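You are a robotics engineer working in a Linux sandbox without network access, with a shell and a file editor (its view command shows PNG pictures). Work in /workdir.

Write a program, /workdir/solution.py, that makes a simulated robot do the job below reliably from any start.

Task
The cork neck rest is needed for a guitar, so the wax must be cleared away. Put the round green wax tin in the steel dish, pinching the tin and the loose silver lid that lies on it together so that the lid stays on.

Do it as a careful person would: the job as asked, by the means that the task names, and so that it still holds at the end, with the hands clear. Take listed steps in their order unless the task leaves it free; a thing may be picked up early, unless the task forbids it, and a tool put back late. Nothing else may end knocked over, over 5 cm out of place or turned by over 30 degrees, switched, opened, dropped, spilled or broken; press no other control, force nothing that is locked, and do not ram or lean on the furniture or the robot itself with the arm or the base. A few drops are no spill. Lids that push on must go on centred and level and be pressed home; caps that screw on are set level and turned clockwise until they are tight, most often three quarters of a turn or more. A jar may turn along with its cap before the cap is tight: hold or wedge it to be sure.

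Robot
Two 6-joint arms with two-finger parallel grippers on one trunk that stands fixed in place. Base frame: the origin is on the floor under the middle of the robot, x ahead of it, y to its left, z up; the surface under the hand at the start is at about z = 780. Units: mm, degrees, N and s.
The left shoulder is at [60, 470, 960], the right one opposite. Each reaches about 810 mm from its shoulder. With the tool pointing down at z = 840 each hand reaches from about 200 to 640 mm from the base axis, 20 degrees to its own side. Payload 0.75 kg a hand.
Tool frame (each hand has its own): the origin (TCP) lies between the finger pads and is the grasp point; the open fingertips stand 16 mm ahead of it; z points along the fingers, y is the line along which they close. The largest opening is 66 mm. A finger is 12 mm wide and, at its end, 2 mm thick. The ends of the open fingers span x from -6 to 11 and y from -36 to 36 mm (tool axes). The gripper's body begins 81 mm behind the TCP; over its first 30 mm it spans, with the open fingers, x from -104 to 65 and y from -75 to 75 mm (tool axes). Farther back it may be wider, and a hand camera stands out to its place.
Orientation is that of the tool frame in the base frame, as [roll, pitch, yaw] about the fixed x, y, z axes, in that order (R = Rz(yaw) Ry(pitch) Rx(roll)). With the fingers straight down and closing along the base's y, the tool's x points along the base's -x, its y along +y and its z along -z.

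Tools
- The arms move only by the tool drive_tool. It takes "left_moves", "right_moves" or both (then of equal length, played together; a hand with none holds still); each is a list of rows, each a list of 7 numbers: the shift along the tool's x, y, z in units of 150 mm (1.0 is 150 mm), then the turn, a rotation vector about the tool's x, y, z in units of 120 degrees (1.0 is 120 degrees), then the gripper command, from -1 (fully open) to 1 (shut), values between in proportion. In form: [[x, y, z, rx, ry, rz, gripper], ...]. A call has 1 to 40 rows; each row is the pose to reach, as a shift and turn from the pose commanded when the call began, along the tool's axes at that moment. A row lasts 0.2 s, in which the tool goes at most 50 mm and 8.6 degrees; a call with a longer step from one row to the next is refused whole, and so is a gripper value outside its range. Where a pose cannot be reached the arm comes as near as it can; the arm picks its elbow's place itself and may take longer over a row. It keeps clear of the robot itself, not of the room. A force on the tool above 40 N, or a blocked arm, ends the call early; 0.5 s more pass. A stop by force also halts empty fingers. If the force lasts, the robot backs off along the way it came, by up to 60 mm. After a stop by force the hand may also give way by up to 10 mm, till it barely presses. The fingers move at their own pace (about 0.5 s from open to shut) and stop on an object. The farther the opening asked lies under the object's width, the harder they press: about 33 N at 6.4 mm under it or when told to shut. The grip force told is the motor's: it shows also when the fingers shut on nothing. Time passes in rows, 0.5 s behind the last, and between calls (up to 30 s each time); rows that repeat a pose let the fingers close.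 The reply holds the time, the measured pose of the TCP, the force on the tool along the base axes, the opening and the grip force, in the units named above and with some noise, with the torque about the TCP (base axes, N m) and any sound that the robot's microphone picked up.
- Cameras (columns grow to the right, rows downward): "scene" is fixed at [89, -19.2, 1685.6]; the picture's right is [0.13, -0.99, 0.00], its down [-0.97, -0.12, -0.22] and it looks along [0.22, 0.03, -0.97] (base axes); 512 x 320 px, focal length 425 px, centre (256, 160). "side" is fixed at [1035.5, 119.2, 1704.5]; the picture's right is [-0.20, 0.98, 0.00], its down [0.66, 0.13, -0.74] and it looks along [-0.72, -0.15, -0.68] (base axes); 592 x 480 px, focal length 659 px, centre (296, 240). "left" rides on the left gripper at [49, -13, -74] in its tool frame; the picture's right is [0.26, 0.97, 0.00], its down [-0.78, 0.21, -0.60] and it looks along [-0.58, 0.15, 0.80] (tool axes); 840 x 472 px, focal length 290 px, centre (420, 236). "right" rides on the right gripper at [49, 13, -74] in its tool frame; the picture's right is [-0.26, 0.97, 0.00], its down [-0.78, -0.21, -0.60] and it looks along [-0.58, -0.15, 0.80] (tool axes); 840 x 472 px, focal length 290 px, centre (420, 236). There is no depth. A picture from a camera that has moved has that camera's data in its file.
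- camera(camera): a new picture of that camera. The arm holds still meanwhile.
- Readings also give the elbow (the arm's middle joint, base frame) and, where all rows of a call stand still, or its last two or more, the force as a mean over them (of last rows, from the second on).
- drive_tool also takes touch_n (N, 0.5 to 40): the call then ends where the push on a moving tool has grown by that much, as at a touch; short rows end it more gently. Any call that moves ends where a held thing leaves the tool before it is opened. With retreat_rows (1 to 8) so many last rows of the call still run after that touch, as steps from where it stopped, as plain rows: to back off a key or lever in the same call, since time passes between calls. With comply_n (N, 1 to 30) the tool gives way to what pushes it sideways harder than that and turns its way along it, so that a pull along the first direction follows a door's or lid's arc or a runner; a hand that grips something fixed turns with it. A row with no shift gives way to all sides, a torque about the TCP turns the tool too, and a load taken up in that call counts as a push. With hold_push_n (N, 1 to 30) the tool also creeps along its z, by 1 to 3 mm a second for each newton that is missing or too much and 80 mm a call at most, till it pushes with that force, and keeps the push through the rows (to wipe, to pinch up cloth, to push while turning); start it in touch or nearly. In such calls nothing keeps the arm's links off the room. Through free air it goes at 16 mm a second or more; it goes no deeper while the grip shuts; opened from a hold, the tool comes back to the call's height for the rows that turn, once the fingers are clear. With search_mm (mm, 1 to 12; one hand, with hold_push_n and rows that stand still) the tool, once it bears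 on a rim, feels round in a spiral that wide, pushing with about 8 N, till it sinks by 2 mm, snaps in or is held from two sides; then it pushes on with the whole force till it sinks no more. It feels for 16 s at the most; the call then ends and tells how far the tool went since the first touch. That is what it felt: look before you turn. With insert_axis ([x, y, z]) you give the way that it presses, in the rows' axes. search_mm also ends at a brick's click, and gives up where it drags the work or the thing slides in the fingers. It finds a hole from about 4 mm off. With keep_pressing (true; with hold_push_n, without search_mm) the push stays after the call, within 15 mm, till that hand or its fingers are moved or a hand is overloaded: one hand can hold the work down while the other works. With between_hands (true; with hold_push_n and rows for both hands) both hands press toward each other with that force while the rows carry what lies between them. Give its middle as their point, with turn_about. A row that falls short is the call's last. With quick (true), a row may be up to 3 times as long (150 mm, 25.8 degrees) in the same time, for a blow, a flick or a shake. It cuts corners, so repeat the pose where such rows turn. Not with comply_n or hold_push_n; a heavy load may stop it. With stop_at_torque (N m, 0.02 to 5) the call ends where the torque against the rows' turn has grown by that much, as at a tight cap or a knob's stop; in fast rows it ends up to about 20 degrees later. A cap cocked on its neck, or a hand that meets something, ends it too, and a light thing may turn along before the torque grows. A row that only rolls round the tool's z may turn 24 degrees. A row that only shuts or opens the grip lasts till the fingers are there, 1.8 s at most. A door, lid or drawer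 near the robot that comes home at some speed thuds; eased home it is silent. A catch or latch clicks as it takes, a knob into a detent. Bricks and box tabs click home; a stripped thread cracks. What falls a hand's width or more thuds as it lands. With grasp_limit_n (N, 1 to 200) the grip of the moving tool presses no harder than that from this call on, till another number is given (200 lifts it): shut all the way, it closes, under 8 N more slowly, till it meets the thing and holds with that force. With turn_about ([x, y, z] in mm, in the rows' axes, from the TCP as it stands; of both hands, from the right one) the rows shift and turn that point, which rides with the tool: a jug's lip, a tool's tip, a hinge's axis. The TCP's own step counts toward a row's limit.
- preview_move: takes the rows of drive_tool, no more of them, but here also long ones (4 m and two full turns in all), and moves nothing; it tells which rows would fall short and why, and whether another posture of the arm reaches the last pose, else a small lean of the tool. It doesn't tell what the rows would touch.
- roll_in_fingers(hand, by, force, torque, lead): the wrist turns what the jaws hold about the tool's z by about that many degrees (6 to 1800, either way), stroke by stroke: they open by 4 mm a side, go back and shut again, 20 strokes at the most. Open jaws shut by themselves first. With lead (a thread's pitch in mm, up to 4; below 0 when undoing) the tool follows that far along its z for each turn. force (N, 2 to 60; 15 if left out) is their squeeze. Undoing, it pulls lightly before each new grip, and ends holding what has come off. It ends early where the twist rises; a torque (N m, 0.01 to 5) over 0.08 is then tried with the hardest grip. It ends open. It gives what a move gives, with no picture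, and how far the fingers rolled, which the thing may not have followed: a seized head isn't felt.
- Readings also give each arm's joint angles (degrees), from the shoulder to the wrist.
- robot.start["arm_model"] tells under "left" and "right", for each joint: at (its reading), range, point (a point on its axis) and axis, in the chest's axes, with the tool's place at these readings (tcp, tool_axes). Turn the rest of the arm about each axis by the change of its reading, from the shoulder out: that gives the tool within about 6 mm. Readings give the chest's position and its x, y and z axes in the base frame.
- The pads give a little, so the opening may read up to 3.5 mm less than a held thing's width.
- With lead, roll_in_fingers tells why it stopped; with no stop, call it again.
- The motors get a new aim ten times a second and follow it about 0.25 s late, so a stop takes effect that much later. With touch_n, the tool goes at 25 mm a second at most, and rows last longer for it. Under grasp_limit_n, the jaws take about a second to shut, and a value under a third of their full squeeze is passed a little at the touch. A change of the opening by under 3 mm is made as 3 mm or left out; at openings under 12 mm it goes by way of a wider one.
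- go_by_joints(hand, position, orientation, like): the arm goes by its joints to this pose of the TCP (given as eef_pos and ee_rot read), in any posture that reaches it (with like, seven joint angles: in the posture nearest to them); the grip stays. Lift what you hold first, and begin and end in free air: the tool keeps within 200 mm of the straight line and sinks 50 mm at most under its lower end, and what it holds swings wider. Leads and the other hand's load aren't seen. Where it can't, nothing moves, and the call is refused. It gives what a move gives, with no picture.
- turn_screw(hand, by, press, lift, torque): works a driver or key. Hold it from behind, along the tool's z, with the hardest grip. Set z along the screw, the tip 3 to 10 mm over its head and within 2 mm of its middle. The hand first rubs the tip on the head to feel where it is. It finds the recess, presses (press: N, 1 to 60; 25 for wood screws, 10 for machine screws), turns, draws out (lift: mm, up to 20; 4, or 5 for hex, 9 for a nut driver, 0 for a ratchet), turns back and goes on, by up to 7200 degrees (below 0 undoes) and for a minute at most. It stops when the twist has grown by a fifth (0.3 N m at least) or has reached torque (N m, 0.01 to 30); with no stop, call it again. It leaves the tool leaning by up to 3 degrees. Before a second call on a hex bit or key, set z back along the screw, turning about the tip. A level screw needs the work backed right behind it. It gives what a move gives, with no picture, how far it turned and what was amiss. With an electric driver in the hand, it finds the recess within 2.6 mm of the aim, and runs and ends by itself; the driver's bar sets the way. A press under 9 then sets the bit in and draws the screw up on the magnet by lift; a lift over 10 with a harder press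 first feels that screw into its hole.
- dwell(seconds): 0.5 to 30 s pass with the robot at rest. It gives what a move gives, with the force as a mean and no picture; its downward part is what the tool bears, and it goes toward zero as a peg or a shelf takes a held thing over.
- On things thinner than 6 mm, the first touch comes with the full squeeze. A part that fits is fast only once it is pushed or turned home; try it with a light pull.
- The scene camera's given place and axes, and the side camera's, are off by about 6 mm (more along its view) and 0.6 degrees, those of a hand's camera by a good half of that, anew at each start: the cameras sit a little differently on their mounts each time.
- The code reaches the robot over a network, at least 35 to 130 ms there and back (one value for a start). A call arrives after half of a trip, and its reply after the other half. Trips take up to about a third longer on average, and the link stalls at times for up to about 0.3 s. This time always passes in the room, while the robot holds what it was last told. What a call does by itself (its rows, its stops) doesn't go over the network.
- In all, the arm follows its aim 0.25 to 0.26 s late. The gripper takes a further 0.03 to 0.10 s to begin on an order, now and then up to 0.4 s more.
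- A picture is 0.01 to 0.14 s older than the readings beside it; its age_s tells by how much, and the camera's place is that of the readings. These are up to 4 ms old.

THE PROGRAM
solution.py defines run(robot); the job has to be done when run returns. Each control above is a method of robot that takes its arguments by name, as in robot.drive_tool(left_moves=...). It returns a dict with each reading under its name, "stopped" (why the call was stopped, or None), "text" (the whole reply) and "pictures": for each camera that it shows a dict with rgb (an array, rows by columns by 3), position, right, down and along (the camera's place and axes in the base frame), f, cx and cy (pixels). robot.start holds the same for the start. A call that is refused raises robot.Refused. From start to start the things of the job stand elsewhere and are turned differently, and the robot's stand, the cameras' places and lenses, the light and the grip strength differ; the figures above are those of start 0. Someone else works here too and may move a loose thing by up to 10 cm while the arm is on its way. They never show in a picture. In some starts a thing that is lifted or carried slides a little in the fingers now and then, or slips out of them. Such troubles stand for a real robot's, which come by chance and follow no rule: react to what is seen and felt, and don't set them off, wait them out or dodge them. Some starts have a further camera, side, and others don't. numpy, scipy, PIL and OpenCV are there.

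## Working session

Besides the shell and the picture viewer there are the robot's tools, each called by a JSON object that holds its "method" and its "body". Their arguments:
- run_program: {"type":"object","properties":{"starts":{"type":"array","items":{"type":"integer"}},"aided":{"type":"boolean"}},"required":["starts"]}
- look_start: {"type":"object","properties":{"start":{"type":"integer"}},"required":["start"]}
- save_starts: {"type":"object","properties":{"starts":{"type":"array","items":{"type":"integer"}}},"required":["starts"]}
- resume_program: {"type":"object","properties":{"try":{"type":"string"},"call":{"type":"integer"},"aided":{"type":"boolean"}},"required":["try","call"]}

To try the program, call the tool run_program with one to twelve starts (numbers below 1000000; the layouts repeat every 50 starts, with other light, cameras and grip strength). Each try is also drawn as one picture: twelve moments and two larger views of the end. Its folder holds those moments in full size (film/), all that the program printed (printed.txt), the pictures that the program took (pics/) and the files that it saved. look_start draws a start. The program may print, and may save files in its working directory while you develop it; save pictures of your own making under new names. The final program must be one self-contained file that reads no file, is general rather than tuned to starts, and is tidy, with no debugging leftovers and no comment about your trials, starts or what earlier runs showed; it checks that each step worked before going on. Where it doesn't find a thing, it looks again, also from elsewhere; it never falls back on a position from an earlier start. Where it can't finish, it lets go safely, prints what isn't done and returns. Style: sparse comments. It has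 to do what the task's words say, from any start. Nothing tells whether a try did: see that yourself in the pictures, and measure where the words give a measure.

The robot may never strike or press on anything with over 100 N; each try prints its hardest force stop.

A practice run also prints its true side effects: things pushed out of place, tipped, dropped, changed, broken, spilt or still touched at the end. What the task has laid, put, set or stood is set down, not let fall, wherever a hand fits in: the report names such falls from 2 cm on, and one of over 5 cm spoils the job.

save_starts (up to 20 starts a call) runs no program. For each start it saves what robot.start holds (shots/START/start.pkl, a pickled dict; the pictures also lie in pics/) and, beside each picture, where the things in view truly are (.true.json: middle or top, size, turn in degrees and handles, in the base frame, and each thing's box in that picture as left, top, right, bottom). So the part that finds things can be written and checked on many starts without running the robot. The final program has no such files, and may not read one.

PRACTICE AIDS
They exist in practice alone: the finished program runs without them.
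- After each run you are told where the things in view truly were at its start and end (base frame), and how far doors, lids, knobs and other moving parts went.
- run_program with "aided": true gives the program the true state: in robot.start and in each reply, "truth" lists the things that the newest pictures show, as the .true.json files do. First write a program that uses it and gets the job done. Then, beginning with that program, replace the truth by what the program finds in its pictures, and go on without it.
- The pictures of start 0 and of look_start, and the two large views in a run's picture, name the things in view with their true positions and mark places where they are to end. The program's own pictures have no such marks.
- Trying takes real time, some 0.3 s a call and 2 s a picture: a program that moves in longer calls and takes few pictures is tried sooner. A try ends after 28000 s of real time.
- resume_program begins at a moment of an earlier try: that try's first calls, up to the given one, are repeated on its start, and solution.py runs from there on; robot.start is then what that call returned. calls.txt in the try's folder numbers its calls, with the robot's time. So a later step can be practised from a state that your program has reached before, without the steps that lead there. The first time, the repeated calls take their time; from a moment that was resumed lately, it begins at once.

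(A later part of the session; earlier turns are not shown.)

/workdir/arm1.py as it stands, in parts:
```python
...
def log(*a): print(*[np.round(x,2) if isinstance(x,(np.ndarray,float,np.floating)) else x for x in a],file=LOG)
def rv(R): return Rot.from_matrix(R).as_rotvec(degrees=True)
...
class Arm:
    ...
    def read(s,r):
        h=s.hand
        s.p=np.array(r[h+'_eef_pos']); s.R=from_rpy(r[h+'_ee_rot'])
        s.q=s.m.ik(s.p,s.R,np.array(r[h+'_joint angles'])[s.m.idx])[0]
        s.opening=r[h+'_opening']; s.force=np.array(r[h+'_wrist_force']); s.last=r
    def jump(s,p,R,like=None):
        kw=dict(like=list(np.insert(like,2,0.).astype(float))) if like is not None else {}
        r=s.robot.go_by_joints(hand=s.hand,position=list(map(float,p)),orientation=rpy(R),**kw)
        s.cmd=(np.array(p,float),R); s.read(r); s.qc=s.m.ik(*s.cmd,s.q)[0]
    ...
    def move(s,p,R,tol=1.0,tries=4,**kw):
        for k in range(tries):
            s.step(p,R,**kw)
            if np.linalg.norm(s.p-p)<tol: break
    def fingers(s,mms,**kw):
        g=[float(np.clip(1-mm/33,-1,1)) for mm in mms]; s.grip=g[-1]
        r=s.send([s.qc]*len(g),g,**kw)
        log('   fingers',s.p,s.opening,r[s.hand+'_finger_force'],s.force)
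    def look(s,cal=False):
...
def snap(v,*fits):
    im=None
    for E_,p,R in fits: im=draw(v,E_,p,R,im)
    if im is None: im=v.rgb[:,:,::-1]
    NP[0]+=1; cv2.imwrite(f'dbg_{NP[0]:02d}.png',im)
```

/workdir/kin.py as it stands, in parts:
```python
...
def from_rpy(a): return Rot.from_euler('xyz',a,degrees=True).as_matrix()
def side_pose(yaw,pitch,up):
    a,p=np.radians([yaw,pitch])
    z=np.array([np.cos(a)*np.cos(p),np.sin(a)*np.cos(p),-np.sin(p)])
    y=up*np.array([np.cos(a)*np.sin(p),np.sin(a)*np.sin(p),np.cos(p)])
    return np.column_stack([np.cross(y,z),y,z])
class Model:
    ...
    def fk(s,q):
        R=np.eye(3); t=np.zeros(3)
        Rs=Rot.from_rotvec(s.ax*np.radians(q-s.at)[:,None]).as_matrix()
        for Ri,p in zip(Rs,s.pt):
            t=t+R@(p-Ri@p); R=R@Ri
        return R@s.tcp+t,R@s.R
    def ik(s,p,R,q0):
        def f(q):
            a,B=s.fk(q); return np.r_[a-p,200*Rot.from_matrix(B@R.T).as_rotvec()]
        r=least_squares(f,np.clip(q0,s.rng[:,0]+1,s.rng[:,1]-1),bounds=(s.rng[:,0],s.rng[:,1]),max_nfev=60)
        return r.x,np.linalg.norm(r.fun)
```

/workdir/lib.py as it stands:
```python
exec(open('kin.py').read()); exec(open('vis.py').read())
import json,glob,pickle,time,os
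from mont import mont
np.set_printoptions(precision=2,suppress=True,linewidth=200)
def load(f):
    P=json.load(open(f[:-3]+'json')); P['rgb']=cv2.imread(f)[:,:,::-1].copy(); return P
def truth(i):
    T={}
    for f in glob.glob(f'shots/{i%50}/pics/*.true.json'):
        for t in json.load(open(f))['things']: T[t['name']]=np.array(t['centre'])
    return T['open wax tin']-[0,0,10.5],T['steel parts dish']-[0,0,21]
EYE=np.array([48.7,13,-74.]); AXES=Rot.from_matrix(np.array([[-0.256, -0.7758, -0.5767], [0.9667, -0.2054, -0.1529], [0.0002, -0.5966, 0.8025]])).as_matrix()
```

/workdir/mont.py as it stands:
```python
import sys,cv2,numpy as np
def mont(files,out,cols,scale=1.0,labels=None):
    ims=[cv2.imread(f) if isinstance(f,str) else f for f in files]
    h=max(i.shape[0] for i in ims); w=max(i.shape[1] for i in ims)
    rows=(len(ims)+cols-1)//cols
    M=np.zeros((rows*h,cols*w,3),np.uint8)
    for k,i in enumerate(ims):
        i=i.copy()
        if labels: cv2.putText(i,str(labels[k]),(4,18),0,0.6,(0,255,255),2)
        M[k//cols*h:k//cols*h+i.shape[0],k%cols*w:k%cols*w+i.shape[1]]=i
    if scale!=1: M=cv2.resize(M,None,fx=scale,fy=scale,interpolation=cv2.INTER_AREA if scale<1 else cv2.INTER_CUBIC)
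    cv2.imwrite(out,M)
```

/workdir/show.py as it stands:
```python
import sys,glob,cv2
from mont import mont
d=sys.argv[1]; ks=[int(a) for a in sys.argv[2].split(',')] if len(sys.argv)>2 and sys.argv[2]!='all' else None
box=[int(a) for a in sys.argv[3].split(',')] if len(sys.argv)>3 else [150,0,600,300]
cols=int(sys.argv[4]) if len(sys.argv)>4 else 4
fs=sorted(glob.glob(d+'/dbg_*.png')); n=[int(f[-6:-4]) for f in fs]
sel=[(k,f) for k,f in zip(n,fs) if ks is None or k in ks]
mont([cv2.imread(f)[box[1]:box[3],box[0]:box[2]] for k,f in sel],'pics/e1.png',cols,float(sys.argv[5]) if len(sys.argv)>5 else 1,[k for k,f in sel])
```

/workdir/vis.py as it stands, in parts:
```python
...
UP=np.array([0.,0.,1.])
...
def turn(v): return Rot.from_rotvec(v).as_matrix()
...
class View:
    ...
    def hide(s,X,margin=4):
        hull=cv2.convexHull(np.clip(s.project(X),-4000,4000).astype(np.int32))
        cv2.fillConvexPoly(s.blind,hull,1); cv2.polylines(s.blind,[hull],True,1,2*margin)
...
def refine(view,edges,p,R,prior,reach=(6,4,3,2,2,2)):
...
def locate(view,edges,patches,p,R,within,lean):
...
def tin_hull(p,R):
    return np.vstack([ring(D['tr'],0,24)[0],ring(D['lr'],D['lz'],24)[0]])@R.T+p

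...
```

```bash
cd /workdir && cat > t17.py <<'EOF'
exec(open('lib.py').read())
s=pickle.load(open('shots/0/start.pkl','rb')); m=Model(s,'right')
def follow(q,poses):
    out=[]
    p0,R0=m.fk(q); worst=0
    for p,R in poses:
        w=Rot.from_matrix(R0.T@R).as_rotvec(); n=int(max(1,np.linalg.norm(p-p0)/25,np.degrees(np.linalg.norm(w))/6))
        for k in range(1,n+1):
            q,e=m.ik(p0+(p-p0)*k/n,R0@turn(w*k/n),q); worst=max(worst,e)
        out.append(q); p0,R0=p,R
    return out,worst
q0=np.array([78.3,50.7,72.1,73.7,-65.7,37.4])
for dish in ([306,-73],[294,-154],[450,-154],[450,-60],[604,-50],[604,-154],[220,-200],[690,-100]):
    d=np.array([*dish,780.]); rad=np.degrees(np.arctan2(d[1]+470,d[0]-60))
    print('dish',dish,'radial',round(rad))
    for dh in (-60,-45,-30,30,45):
        h=rad+dh; f=np.array([np.cos(np.radians(h)),np.sin(np.radians(h)),0])
        qs,w=follow(q0,[(d-f*40+UP*170,side_pose(h,12,1)),(d-f*25+UP*55,side_pose(h,35,1)),(d-f*8+UP*48,side_pose(h,58,1))])
        print('  ',dh,round(h),*[np.round(q).astype(int) for q in qs],round(w,1))
EOF
python3 t17.py
```

```text
dish [306, -73] radial 58
   -60 -2 [ 88  27 107  99 -82  43] [ 82  33 107 110 -60  42] [ 72  29 103 137 -48  13] 0.0
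   -45 13 [ 87  19 122  85 -71  50] [ 80  28 118  94 -49  47] [ 70  25 109 132 -37   4] 0.0
   -30 28 [ 82  12 134  65 -61  59] [ 75  23 128  71 -40  56] [ 67  22 115 130 -26  -9] 0.0
   30 88 [ 34  12 134 -66 -61 121] [ 41  23 128 -71 -40 124] [  48   22  117 -118  -24  175] 12.4
   45 103 [ 29  19 122 -85 -71 130] [ 36  28 118 -94 -49 133] [  46   25  110 -131  -37  175] 1.8
dish [294, -154] radial 53
   -60 -7 [ 90  19 122 103 -85  51] [ 82  26 123 109 -60  53] [ 70  19 120 132 -44  23] 0.0
   -45 8 [ 90  11 136  89 -75  56] [ 81  21 134  92 -51  58] [ 68  15 126 124 -34  16] 0.0
   -30 23 [ 85   4 148  70 -66  63] [ 76  17 143  68 -45  67] [ 64  13 131 117 -23   8] 0.0
   30 83 [ 22   4 148 -70 -66 117] [ 31  17 143 -68 -45 113] [  43   13  131 -117  -23  172] 0.0
   45 98 [ 17  11 135 -89 -75 124] [ 26  21 134 -92 -51 122] [  39   16  126 -124  -34  164] 0.0
dish [450, -154] radial 39
   -60 -21 [ 67  31  99  98 -81  39] [ 61  37  98 111 -61  37] [ 52  34  93 139 -51   8] 0.0
   -45 -6 [ 65  23 115  84 -69  47] [ 59  31 111  96 -48  41] [ 50  30 101 136 -39  -2] 0.0
   -30 9 [ 61  16 127  65 -58  56] [ 55  27 120  74 -37  50] [ 47  27 106 136 -28 -16] 0.0
   30 69 [ 17  16 127 -65 -58 124] [ 23  27 120 -74 -38 130] [  30   26  111 -117  -25  175] 20.1
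   45 84 [ 13  23 115 -84 -69 133] [ 19  31 111 -96 -48 139] [  27   30  103 -131  -38  175] 9.8
dish [450, -60] radial 46
   -60 -14 [ 71  40  82  97 -79  31] [ 66  46  80 115 -62  26] [ 57  44  73 143 -57   0] 0.0
   -45 1 [ 69  31 100  85 -65  39] [ 64  39  95 102 -48  30] [ 56  39  82 143 -45 -12] 0.0
   -30 16 [ 64  24 113  65 -53  51] [ 60  34 105  82 -34  37] [ 53  36  89 145 -34 -27] 0.0
   30 76 [ 28  24 113 -65 -53 129] [ 33  34 105 -83 -34 143] [  38   34   98 -116  -26  175] 35.9
   45 91 [ 24  31 100 -85 -65 141] [  29   39   94 -102  -48  150] [  35   38   89 -129  -40  175] 26.1
dish [604, -50] radial 38
   -60 -22 [ 57  70  23 102 -79   1] [ 53  70  31 124 -69   0] [ 46  70  22 150 -72 -17] 25.9
   -45 -7 [ 55  50  62  91 -60  19] [ 51  60  51 119 -53   1] [ 45  70  22 153 -68 -32] 7.4
   -30 8 [ 51  41  80  74 -45  33] [ 48  52  68 109 -34   3] [ 43  63  35 158 -57 -47] 0.0
   30 68 [ 24  41  80 -74 -45 147] [  27   52   69 -108  -34  175] [  30   50   73 -114  -27  175] 73.1
   45 83 [ 20  50  62 -92 -60 161] [  24   59   54 -116  -51  175] [  27   55   61 -127  -43  175] 66.2
dish [604, -154] radial 30
   -60 -30 [ 52  51  60  98 -78  20] [ 47  57  56 119 -66  13] [ 40  59  44 148 -69 -11] 0.0
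   -45 -15 [ 50  40  82  87 -62  30] [ 45  48  75 110 -49  17] [ 39  52  58 148 -54 -21] 0.0
   -30 0 [ 46  32  97  68 -49  43] [ 42  42  88  95 -33  21] [ 36  47  67 152 -42 -37] 0.0
   30 60 [ 15  32  97 -68 -49 137] [ 19  42  88 -95 -33 159] [  22   43   85 -115  -27  175] 53.9
   45 75 [ 10  40  82 -87 -62 150] [  15   48   75 -110  -49  163] [  19   47   74 -128  -42  175] 45.2
dish [220, -200] radial 59
   -60 -1 [105  11 135 110 -89  58] [ 96  19 138 111 -61  63] [ 80   9 137 128 -41  34] 0.0
   -45 14 [108   4 148  99 -81  61] [ 96  15 148  94 -54  68] [ 78   6 143 117 -32  28] 0.0
   -30 29 [106  -5 160  83 -74  65] [ 91  11 157  70 -50  76] [ 74   3 147 105 -23  24] 0.0
   30 89 [ 12  -5 160 -83 -74 115] [ 27  11 157 -70 -50 104] [  45    3  147 -105  -23  156] 0.0
   45 104 [ 11   4 148 -99 -81 119] [ 23  15 148 -94 -54 112] [  40    6  143 -118  -33  152] 0.0
dish [690, -100] radial 30
   -60 -30 [ 48  70  23 102 -71   0] [ 44  70  30 124 -62  -1] [ 38  70  23 150 -65 -18] 57.3
   -45 -15 [ 47  62  38  98 -60   5] [ 43  70  31 125 -55 -10] [ 37  70  23 153 -61 -32] 39.3
   -30 0 [ 43  49  65  81 -42  22] [ 40  62  48 122 -38 -14] [ 35  70  23 160 -57 -50] 24.6
   30 60 [ 18  49  65 -82 -42 158] [  21   59   58 -106  -33  175] [  23   56   63 -113  -27  175] 89.7
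   45 75 [ 14  62  38 -98 -60 175] [  18   66   43 -114  -50  175] [  21   61   51 -126  -42  175] 84.8
```

```bash
cd /workdir && python3 -c "
exec(open('lib.py').read())
for i in range(40):
    t,d=truth(i); print(i,t[:2].astype(int),d[:2].astype(int),end=' | ' if i%4<3 else '\n')
"; ls start0/pics
```

```text
0 [400 100] [306 -73] | 1 [400 100] [ 309 -107] | 2 [500 100] [603 -78] | 3 [450 100] [413 -95]
4 [500 100] [450 -88] | 5 [450  50] [ 599 -136] | 6 [450  50] [ 521 -134] | 7 [450 100] [ 415 -103]
8 [450 100] [439 -76] | 9 [450 100] [474 -86] | 10 [450  50] [ 505 -133] | 11 [450 100] [355 -75]
12 [450 100] [425 -81] | 13 [450 100] [581 -85] | 14 [400  50] [ 294 -118] | 15 [500 100] [425 -55]
16 [400 100] [305 -86] | 17 [400  50] [ 470 -146] | 18 [450 100] [464 -93] | 19 [450 100] [544 -69]
20 [500  50] [ 473 -147] | 21 [500 100] [424 -82] | 22 [450 100] [520 -97] | 23 [450 100] [ 356 -117]
24 [450 100] [353 -94] | 25 [500 100] [537 -74] | 26 [450  50] [ 406 -154] | 27 [450 100] [509 -99]
28 [400 100] [380 -86] | 29 [450 100] [402 -72] | 30 [450 100] [ 508 -101] | 31 [500 100] [596 -72]
32 [450 100] [576 -80] | 33 [500 100] [448 -74] | 34 [450 100] [ 457 -115] | 35 [500 100] [604 -79]
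36 [450  50] [ 527 -121] | 37 [450 100] [456 -74] | 38 [500 100] [422 -50] | 39 [450 100] [ 459 -108]
000_left.json
000_left.png
000_right.json
000_right.png
000_scene.json
000_scene.png
000_side.json
000_side.png
```

View /workdir/runs/007_start0/film.png

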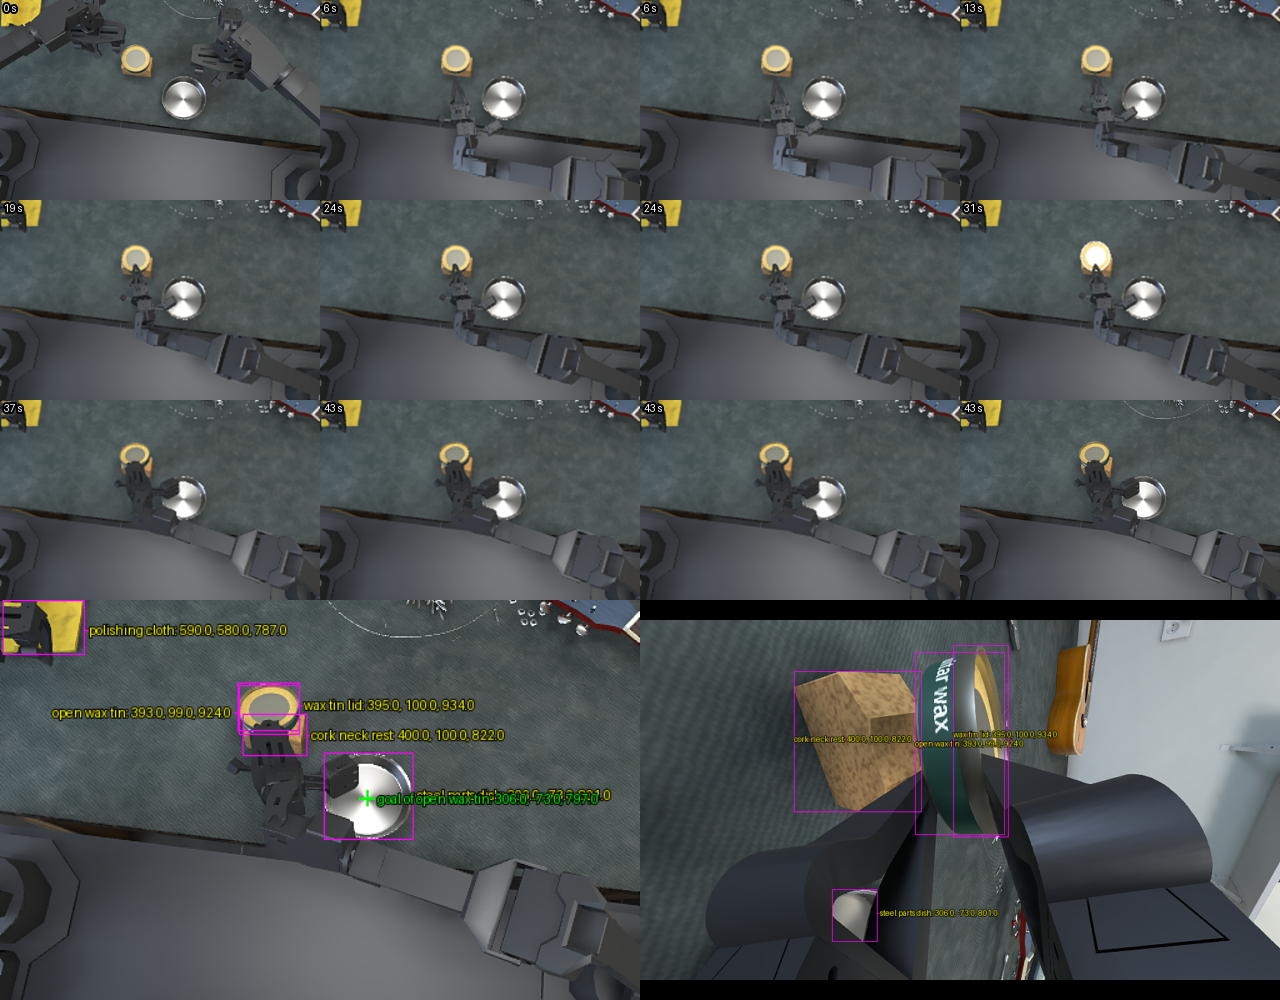

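```bash
cd /workdir && cat > exp5.py <<'EOF'
def run(robot):
    np.set_printoptions(precision=2,suppress=True,linewidth=200)
    T={t['name']:np.array(t['centre']) for t in robot.start['truth']}
    L,A=Arm(robot,'left'),Arm(robot,'right')
    tin=T['open wax tin']-[0,0,10.5]; dish=T['steel parts dish']-[0,0,21]
    L.jump([380,420,1060],from_rpy([180,0,180]))
    G=side_pose(15,0,1); z=G[:,2]; x=G[:,0]
    A.jump(tin-z*130+x*10+[0,0,120],G,[63,56,77,44,-52,59])
    A.move(tin-z*130+x*10+[0,0,75],G,tol=4)
    v=A.look(cal=True)
    p,R,sh,seen,mer=locate(v,tin_edges,tin_patches,tin,np.eye(3),40,6)
    p,R,sh,seen=max((refine(v,stack_edges,p,R@turn(UP*np.radians(a)),(p,R,5,4)) for a in (-6,-3,0,3,6)),key=lambda a:a[2])
    log('stack',p-tin,rv(R),sh,seen); snap(v,(stack_edges,p,R))
    tip=np.array([-28.5,-3,11.5])
    for back in (35,8,0):
        Rg=R@G; pg=p+R@tip-Rg@[1.8,0,16+back]
        log('want',Rg.T@(pg-A.p),rv(A.R.T@Rg))
        A.move(pg,Rg,mm=8,tol=1.5 if back else 1.0)
        v=A.look()
        p,R,sh,seen=refine(v,stack_edges,p,R,(p,R,5,2),(10,8,6,4,3,2,2))
        log('stack',p-tin,rv(R),sh,seen,'tip',R.T@(A.pp+A.RR@[1.8,0,16]-p))
    snap(v,(stack_edges,p,R))
    def held(v):
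        a,B,sh,seen,_=locate(v,tin_edges,tin_patches,A.pp+A.RR@rel[0],A.RR@rel[1],8,8)
        rel[:]=A.RR.T@(a-A.pp),A.RR.T@B
        log('held',rel[0],rel[1][:,2],sh,seen); v.hide(tin_hull(a,B)); return tin_edges,a,B
    rel=[np.array([-2,-2.5,43]),side_pose(0,12,1).T]
    A.fingers([55,45,38,32,28,24,20,0,0])
    A.move(A.p+[0,0,45],A.R,mm=6,tol=4); v=A.look(); snap(v,held(v))
    h=np.degrees(np.arctan2(dish[1]+470,dish[0]-60))-30
    f=np.array([np.cos(np.radians(h)),np.sin(np.radians(h)),0])
    A.move(A.p+[0,0,40],side_pose(15,14,1),tol=4)
    A.move(dish-f*60+UP*175,side_pose(h,20,1),mm=20,tol=4)
    v=A.look(); H=held(v)
    d,Rd,sh,seen,mer=locate(v,dish_edges,dish_patches,dish,np.eye(3),40,6)
    log('dish',d-dish,rv(Rd),sh,seen,mer); snap(v,H,(dish_edges,d,Rd))
    def pose(s,up,pitch,o):
        Rg=Rd@side_pose(h,pitch,1)
        return d+Rd@(f*s+UP*(12.3+up))-Rg@[0,-o/2,16],Rg
    for s,up,pitch in ((-25,90,30),(-20,50,37),(-17,33,37),(-17,28,37)):
        A.move(*pose(s,up,pitch,20),mm=8,tol=2)
        v=A.look(); H=held(v)
        d,Rd,sh,seen=refine(v,dish_edges,d,Rd,(d,Rd,5,1.5),(10,8,6,4,3,2,2))
        log('dish',d-dish,rv(Rd),sh,seen,'tip',Rd.T@(A.pp+A.RR@[0,-10,16]-d),'tin',Rd.T@(H[1]-d),Rd.T@H[2][:,2]); snap(v,H,(dish_edges,d,Rd))
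    for s,up,pitch,o in ((-17,28,37,28),(-17,21,43,38),(-19,14,49,50),(-22,7,55,62),(-30,10,57,66),(-40,18,57,66),(-55,45,57,66),(-70,100,57,66)):
        A.move(*pose(s,up,pitch,o),mm=4,deg=2,tol=2,tries=1)
        A.fingers([o,o])
        v=A.look(); snap(v,(dish_edges,d,Rd))
        log([ (t['name'],t['centre'],t['tilt']) for t in A.robot.camera(camera='side')['truth']])
EOF
cat kin.py vis.py arm1.py exp5.py > solution.py
```

```text
(no output)
```

{"method": "run_program", "body": {"starts": [9], "aided": true}}

```text
start 9: the program crashed; ended at 56 s after 35 calls; force stops 0; side effects: wax tin is still touched; picture: runs/008_start9/film.png
truly, at the start (base frame, mm): open wax tin middle [450.0, 100.0, 874.0], turned -90.0 degrees; steel parts dish middle [474.0, -86.0, 801.0], turned 51.0 degrees; wax tin lid middle [450.0, 100.0, 884.0], turned -90.0 degrees; cork neck rest middle [450.0, 100.0, 822.0], turned -90.0 degrees
truly, at the end (base frame, mm): open wax tin middle [491.0, -83.0, 819.0], turned -93.0 degrees; steel parts dish middle [474.0, -86.0, 801.0], turned 51.0 degrees; wax tin lid middle [495.0, -83.0, 827.0], turned -93.0 degrees; cork neck rest middle [450.0, 100.0, 822.0], turned -90.0 degrees; loose string post middle [739.0, -174.0, 783.0], turned -151.0 degrees; loose string post middle [751.0, -158.0, 783.0], turned -175.0 degrees; loose string post middle [758.0, -132.0, 783.0], turned -176.0 degrees; loose string post middle [766.0, -113.0, 783.0], turned 167.0 degrees; loose string post middle [756.0, -174.0, 783.0], turned -128.0 degrees; loose string post middle [767.0, -124.0, 783.0], turned 172.0 degrees; loose string post middle [769.0, -151.0, 783.0], turned 174.0 degrees; loose string post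 middle [769.0, -170.0, 783.0], turned -123.0 degrees; loose string post middle [777.0, -145.0, 783.0], turned 177.0 degrees; loose string post middle [779.0, -137.0, 783.0], turned -179.0 degrees; worm peg middle [797.0, -42.0, 783.0], turned 38.0 degrees; old guitar string middle [801.0, -73.0, 781.0]
truly, parts that move: red guitar D-string tuning key turns from 0 (shut) to 360 (open) degrees: 0 at the start, 0 to 0 on the way, 0 at the end; red guitar A-string tuning key turns from 0 (shut) to 360 (open) degrees: 0 at the start, 0 to 0 on the way, 0 at the end; red guitar low E-string tuning key turns from 0 (shut) to 360 (open) degrees: 0 at the start, 0 to 0 on the way, 0 at the end
Traceback (most recent call last):
  File "solution.py", line 367, in run
    log([ (t['name'],t['centre'],t['tilt']) for t in A.robot.camera(camera='side')['truth']])
                                 ~^^^^^^^^
KeyError: 'tilt'
```

```bash
cd /workdir && cat runs/008_start9/log.txt && python3 show.py runs/008_start9 all 0,0,700,400 3 0.8
```

```text
   step [321.6  77.2 937.6] err [-0.24  1.19 -0.9 ] [ 0.  -0.  -0.1] off [-0.11  0.54  0.35  0.63  0.31 -0.28] F [ -1.4 -18.5   6.5] o 66.1
cal [ 51.85  18.53 -79.8 ] 0.69
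stack [-1.47 -6.06  4.91] [-1.71 -1.22 -0.93] 0.76 0.85
want [ -9.55 -59.81  46.96] [-0.74 -0.83 -1.96]
   step [370.6  77.6 878.3] err [-0.12  0.02 -0.47] [ 0.07 -0.03 -0.06] off [ 0.19  0.56  0.39  0.65 -0.18 -0.22] F [ -5.4 -19.3   8.4] o 66.1
stack [-2.78 -3.15  4.39] [-1.73 -1.35 -0.98] 0.73 0.91 tip [-61.11 -15.63  11.75]
want [ 3.17 -0.1  26.53] [-0.08  0.01 -0.11]
   step [395.4  86.8 877.8] err [-0.17 -0.31 -0.69] [-0.27 -0.09  0.19] off [ 0.17  0.46  0.75  0.37 -0.11  0.37] F [ -7.  -21.1   8. ] o 66.1
stack [-3.15 -3.2   4.16] [-1.78 -1.31 -1.02] 0.74 0.89 tip [-36.43  -6.02  11.26]
want [0.33 0.52 7.89] [ 0.08 -0.24  0.25]
   step [403.5  88.4 878.1] err [ 0.54 -0.64 -0.32] [ 0.07 -0.06  0.13] off [ 0.07  0.38  1.06 -0.25 -0.07  0.75] F [ -7.3 -21.5   8.5] o 66.1
stack [-2.94 -2.89  4.  ] [-1.79 -1.31 -0.97] 0.73 0.89 tip [-28.33  -4.55  11.64]
   fingers [404.3  88.4 877.2] 21.2 32.0 [ -4.  -14.    6.2]
   step [404.1  87.7 910. ] err [ -0.2  -0.7 -12.2] [-1.55  0.44 -0.24] off [ 0.03  3.55 -0.45  0.58 -0.08 -0.24] F [  7.3  23.9 -13.5] o 20.9
   step [403.7  87.5 919.8] err [-0.6 -0.9 -2.4] [-0.46  0.19 -0.01] off [ 0.02  3.53 -0.09  0.72  0.15 -0.41] F [  5.1  13.7 -11.8] o 20.9
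held [-1.04 -7.95 43.94] [-0.01  1.   -0.08] 0.74 0.67
   step [403.8  88.1 963. ] err [0.1 0.6 3.2] [ 0.27 -0.24 -0.  ] off [ 0.12  3.4   0.73  0.3  -0.17  0.01] F [ -2.5  -1.8 -10.4] o 20.9
   step [414.8 -98.6 960.1] err [-0.7   0.74  5.1 ] [ 0.87 -0.21  0.05] off [ 0.22  2.81 -0.13  0.53 -0.12  0.08] F [ 6.7 15.4 -8.4] o 20.9
   step [415.4 -99.3 954.5] err [-0.1   0.04 -0.5 ] [-0.02  0.1   0.05] off [0.2  0.42 0.35 0.36 0.2  0.07] F [-6.7 -9.2  2.7] o 20.9
held [-1.04 -7.3  43.8 ] [-0.01  1.   -0.1 ] 0.73 0.68
dish [-0.14 -7.7   5.61] [-2.18 -1.48 -0.01] 0.82 0.7 1.24
   step [437.  -97.  903.4] err [-0.8  -0.28 -0.49] [ 0.2 -0.2 -0.1] off [ 0.33  0.45  1.05 -0.19 -0.39  0.92] F [ -9.4 -12.1   2.6] o 20.9
held [-1.13 -6.99 43.64] [-0.    0.99 -0.1 ] 0.7 0.68
dish [-1.27 -5.68  3.97] [-1.82 -0.97 -0.02] 0.77 0.45 tip [-24.99  -7.86 103.48] tin [ 0.23 -3.38 92.61] [0.39 0.09 0.92]
   step [445.5 -93.8 864.5] err [0.21 1.28 0.92] [-0.23  0.09  0.08] off [ 0.4   0.48  0.63  0.66 -0.46 -0.17] F [ -8.9 -12.1   3. ] o 20.9
held [-0.9  -6.87 43.52] [-0.01  0.99 -0.1 ] 0.69 0.68
dish [-2.34 -4.59  4.2 ] [-2.04 -0.62 -0.03] 0.8 0.45 tip [-18.8   -5.4   63.07] tin [ 4.75 -0.94 49.15] [0.5  0.11 0.86]
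   step [449.6 -93.6 849.6] err [1.79 0.03 2.59] [ 0.12 -0.44  0.1 ] off [ 0.25  0.3   0.7   0.08 -0.5   0.08] F [-10.1 -11.3   6.5] o 20.9
   step [447.8 -93.4 846.5] err [-0.01  0.23 -0.51] [ 0.18  0.19 -0.12] off [-0.15  0.36  0.2   0.31  0.03  0.1 ] F [-0.2 -0.7  3.7] o 20.0
held [-1.18 -1.85 42.81] [ 0.01  0.98 -0.22] 0.71 0.67
dish [-2.05 -3.73  4.  ] [-2.06 -0.77 -0.02] 0.78 0.46 tip [-16.57  -4.9   45.18] tin [ 9.33 -0.19 35.51] [0.41 0.1  0.91]
   step [447.1 -92.6 841.9] err [-0.91  0.32  0.15] [ 0.08  0.01 -0.22] off [0.02 0.35 0.26 0.59 0.08 0.09] F [-3.3 -6.5  6.1] o 19.7
held [-1.22 -1.78 42.78] [ 0.01  0.98 -0.22] 0.73 0.66
dish [-2.15 -3.46  3.85] [-2.   -0.81 -0.02] 0.78 0.45 tip [-17.35  -4.61  40.73] tin [ 8.62  0.   31.22] [0.4  0.1  0.91]
   step [450.4 -92.  843.9] err [ 0.23  0.06 -0.89] [0.19 0.19 0.18] off [ 0.14  3.02  0.78  0.07 -0.06  0.38] F [ -2.2  -0.9 -11.5] o 19.7
   fingers [450.9 -91.4 845.3] 27.8 0.1 [-0.7 -2.  -9.7]
[('open wax tin', [490.0, -84.0, 822.0], 24), ('steel parts dish', [474.0, -86.0, 801.0], 0), ('wax tin lid', [494.0, -83.0, 830.0], 24), ('cork neck rest', [450.0, 100.0, 822.0], 0), ('loose string post', [739.0, -174.0, 783.0], 0), ('loose string post', [751.0, -158.0, 783.0], 0), ('loose string post', [758.0, -132.0, 783.0], 0), ('loose string post', [756.0, -174.0, 783.0], 0), ('loose string post', [766.0, -113.0, 783.0], 0), ('loose string post', [767.0, -124.0, 783.0], 0), ('loose string post', [769.0, -151.0, 783.0], 0), ('loose string post', [769.0, -170.0, 783.0], 0), ('loose string post', [777.0, -145.0, 783.0], 0), ('loose string post', [779.0, -137.0, 783.0], 0), ('worm peg', [797.0, -42.0, 783.0], 0), ('loose string post', [776.0, -193.0, 783.0], 0)]
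   step [454.8 -90.4 841.3] err [-0.89  0.52 -0.52] [-0.22  0.2   0.37] off [ 0.22  0.33  0.77  0.32  0.   -0.21] F [-10.4 -11.7   4.6] o 27.8
   fingers [454.6 -90.3 841.2] 38.0 0.4 [ 1.4 -0.3 -0.4]
```

View /workdir/pics/e1.png

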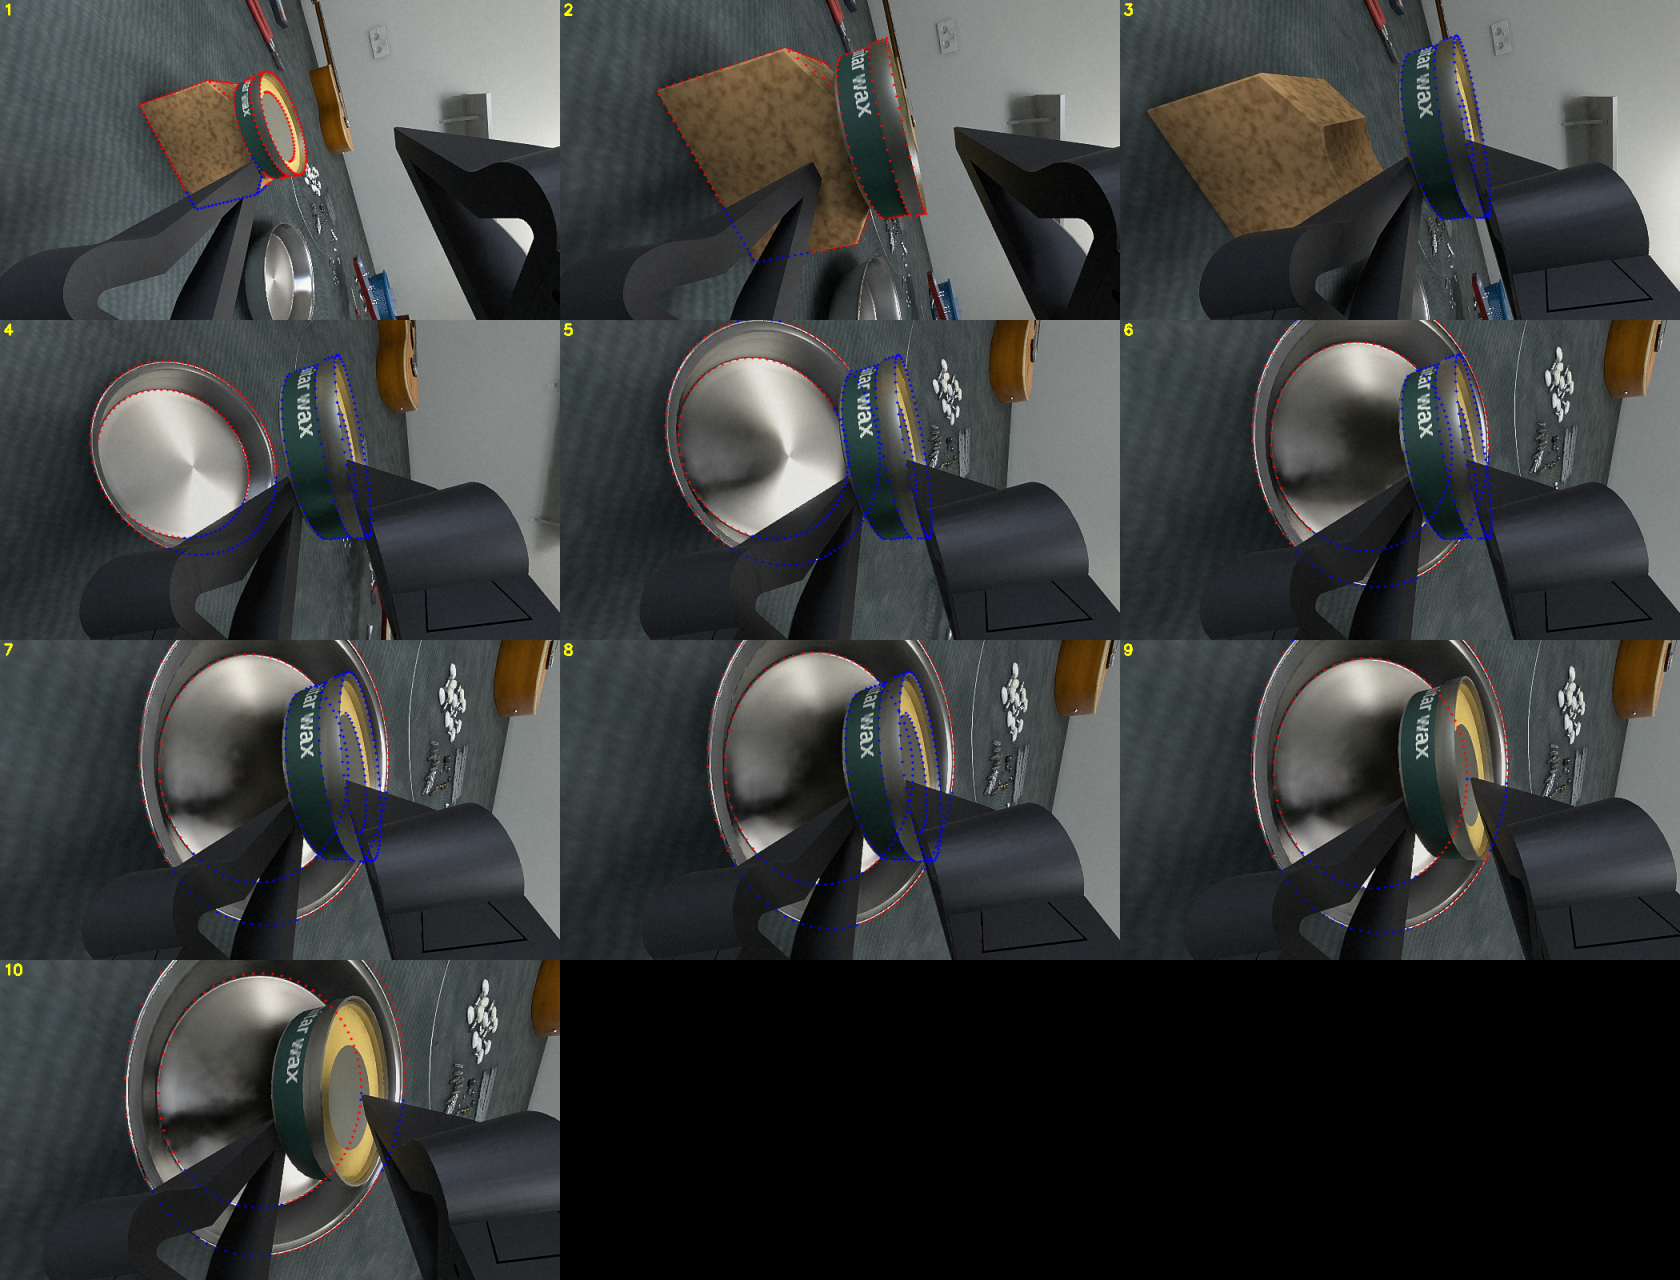

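```bash
cd /workdir && python3 - <<'EOF'
s=open('exp5.py').read()
s=s.replace("log([ (t['name'],t['centre'],t['tilt']) for t in A.robot.camera(camera='side')['truth']])","log([ (t['centre'],t.get('tilt')) for t in A.robot.camera(camera='side')['truth'] if 'wax' in t['name'] or 'dish' in t['name']])")
open('exp5.py','w').write(s)
EOF
cat kin.py vis.py arm1.py exp5.py > solution.py
```

```text
(no output)
```

{"method": "run_program", "body": {"starts": [9], "aided": true}}

```text
start 9: the program ran to its end; ended at 78 s after 64 calls; force stops 0; side effects: none; picture: runs/009_start9/film.png
truly, at the start (base frame, mm): open wax tin middle [450.0, 100.0, 874.0], turned -90.0 degrees; steel parts dish middle [474.0, -86.0, 801.0], turned 51.0 degrees; wax tin lid middle [450.0, 100.0, 884.0], turned -90.0 degrees; cork neck rest middle [450.0, 100.0, 822.0], turned -90.0 degrees
truly, at the end (base frame, mm): open wax tin middle [492.0, -86.0, 805.0], turned -90.0 degrees; steel parts dish middle [474.0, -86.0, 801.0], turned 51.0 degrees; wax tin lid middle [491.0, -86.0, 815.0], turned -90.0 degrees; cork neck rest middle [450.0, 100.0, 822.0], turned -90.0 degrees; loose string post middle [739.0, -174.0, 783.0], turned -151.0 degrees; loose string post middle [751.0, -158.0, 783.0], turned -175.0 degrees; loose string post middle [758.0, -132.0, 783.0], turned -176.0 degrees; loose string post middle [756.0, -174.0, 783.0], turned -128.0 degrees; loose string post middle [766.0, -113.0, 783.0], turned 167.0 degrees; loose string post middle [767.0, -124.0, 783.0], turned 172.0 degrees; loose string post middle [769.0, -151.0, 783.0], turned 174.0 degrees; loose string post middle [769.0, -170.0, 783.0], turned -123.0 degrees; loose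 string post middle [777.0, -145.0, 783.0], turned 177.0 degrees; loose string post middle [779.0, -137.0, 783.0], turned -179.0 degrees; worm peg middle [797.0, -42.0, 783.0], turned 38.0 degrees; old guitar string middle [801.0, -73.0, 781.0]
truly, parts that move: red guitar D-string tuning key turns from 0 (shut) to 360 (open) degrees: 0 at the start, 0 to 0 on the way, 0 at the end; red guitar low E-string tuning key turns from 0 (shut) to 360 (open) degrees: 0 at the start, 0 to 0 on the way, 0 at the end
```

```bash
cd /workdir && tail -32 runs/009_start9/log.txt && python3 show.py runs/009_start9 9,10,11,12,13,14,15,16 100,0,700,400 3 0.8
```

```text
held [-2.35 -2.31 42.59] [ 0.01  0.98 -0.21] 0.71 0.66
dish [-2.67 -4.51  3.99] [-2.03 -0.41 -0.03] 0.82 0.36 tip [-19.07  -6.33  61.87] tin [ 6.77 -2.85 52.28] [0.4  0.11 0.91]
   step [448.7 -93.5 847.3] err [0.99 0.05 0.41] [ 0.08 -0.03 -0.11] off [-0.03  0.27  0.7   0.46  0.13 -0.13] F [ -9.6 -11.4   3.5] o 19.7
held [-2.28 -2.37 42.69] [ 0.01  0.98 -0.21] 0.75 0.65
dish [-2.17 -3.91  4.12] [-1.99 -0.79 -0.02] 0.77 0.45 tip [-15.93  -5.15  45.99] tin [ 9.81 -1.67 35.94] [0.41 0.1  0.91]
   step [449.1 -92.6 842.5] err [1.23 0.58 0.64] [-0.11  0.1   0.18] off [-0.18  0.28 -0.27  0.87  0.43 -0.89] F [0.5 2.3 4.9] o 19.7
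held [-2.38 -2.32 42.69] [ 0.01  0.98 -0.21] 0.77 0.66
dish [-2.25 -3.59  3.78] [-2.01 -0.8  -0.02] 0.77 0.45 tip [-15.31  -4.57  41.19] tin [10.51 -1.05 31.28] [0.41 0.11 0.91]
   step [451.3 -91.4 847.1] err [1.22 0.8  2.38] [ 0.02 -0.37 -0.  ] off [-0.08  2.85  0.51  0.24  0.2  -0.16] F [  3.7   4.5 -10.4] o 19.7
   fingers [451.6 -90.8 848.8] 27.5 0.4 [ 1.5  0.3 -9.8]
[([491.0, -85.0, 823.0], 27), ([474.0, -86.0, 801.0], 0), ([495.0, -84.0, 832.0], 27)]
   step [454.7 -91.9 840.8] err [-0.89 -0.84 -0.95] [-0.15 -0.1   0.19] off [ 0.04  0.23  0.97 -0.59  0.19  0.56] F [-10.9 -12.7   4.6] o 27.8
   fingers [454.2 -92.  840.3] 37.7 0.6 [ 2.   0.1 -0.2]
[([492.0, -85.0, 818.0], 18), ([474.0, -86.0, 801.0], 0), ([495.0, -84.0, 827.0], 18)]
   step [458.9 -88.4 836.9] err [-1.72  1.64 -1.55] [ 0.2   0.18 -0.12] off [ 0.31  0.43  0.85 -0.24  0.19  0.77] F [-11.8 -14.9   2.5] o 37.7
   fingers [458.5 -87.9 836.8] 49.9 0.4 [-0.7 -0.7 -0.5]
[([492.0, -84.0, 815.0], 14), ([474.0, -86.0, 801.0], 0), ([494.0, -83.0, 825.0], 14)]
   step [465.2 -90.  833.3] err [-0.21 -0.88 -0.6 ] [-0.26  0.38  0.17] off [ 0.24  0.38  0.78  0.53  0.05 -0.39] F [-13.8 -15.6   2.6] o 50.2
   fingers [465.  -89.7 833.8] 61.8 0.4 [2.9 0.9 0.3]
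[([492.0, -86.0, 813.0], 11), ([474.0, -86.0, 801.0], 0), ([493.0, -85.0, 822.0], 11)]
   step [461.1 -89.9 838.5] err [0.86 0.27 1.13] [-0.25 -0.13  0.29] off [ 0.15  2.87  0.66 -0.05 -0.1   0.18] F [ -1.6  -1.3 -10.1] o 62.1
   fingers [461.8 -88.9 840. ] 66.1 0.1 [-1.5 -2.  -8.2]
[([492.0, -86.0, 805.0], 0), ([474.0, -86.0, 801.0], 0), ([491.0, -85.0, 815.0], 0)]
   step [453.3 -91.4 849.3] err [2.92 0.71 4.  ] [ 0.33 -0.4  -0.  ] off [-0.22  2.68 -0.34  0.68 -0.02 -0.83] F [11.5 13.8 -8. ] o 66.1
   fingers [453.1 -91.5 849.3] 66.1 0.0 [10.8 13.5 -7.1]
[([492.0, -86.0, 805.0], 0), ([474.0, -86.0, 801.0], 0), ([491.0, -86.0, 815.0], 0)]
   step [433.9 -95.  872.1] err [-1.48 -0.51 -0.1 ] [ 0.14 -0.04  0.29] off [-0.17  2.43  0.31 -0.11  0.47  0.21] F [11.8 14.6 -8.1] o 66.1
   fingers [433.7 -95.2 872.2] 66.1 0.1 [11.4 13.4 -6. ]
[([492.0, -86.0, 805.0], 0), ([474.0, -86.0, 801.0], 0), ([491.0, -86.0, 815.0], 0)]
   step [418.7 -97.3 925.9] err [-1.28 -1.4  -1.17] [-0.19  0.09 -0.02] off [-0.12  2.38  1.12 -0.24  0.5   0.38] F [ -0.1  -1.4 -10.1] o 66.1
   fingers [418.9 -96.8 926.7] 66.1 0.0 [ 1.   0.1 -9.5]
[([492.0, -86.0, 805.0], 0), ([474.0, -86.0, 801.0], 0), ([491.0, -86.0, 815.0], 0)]
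```

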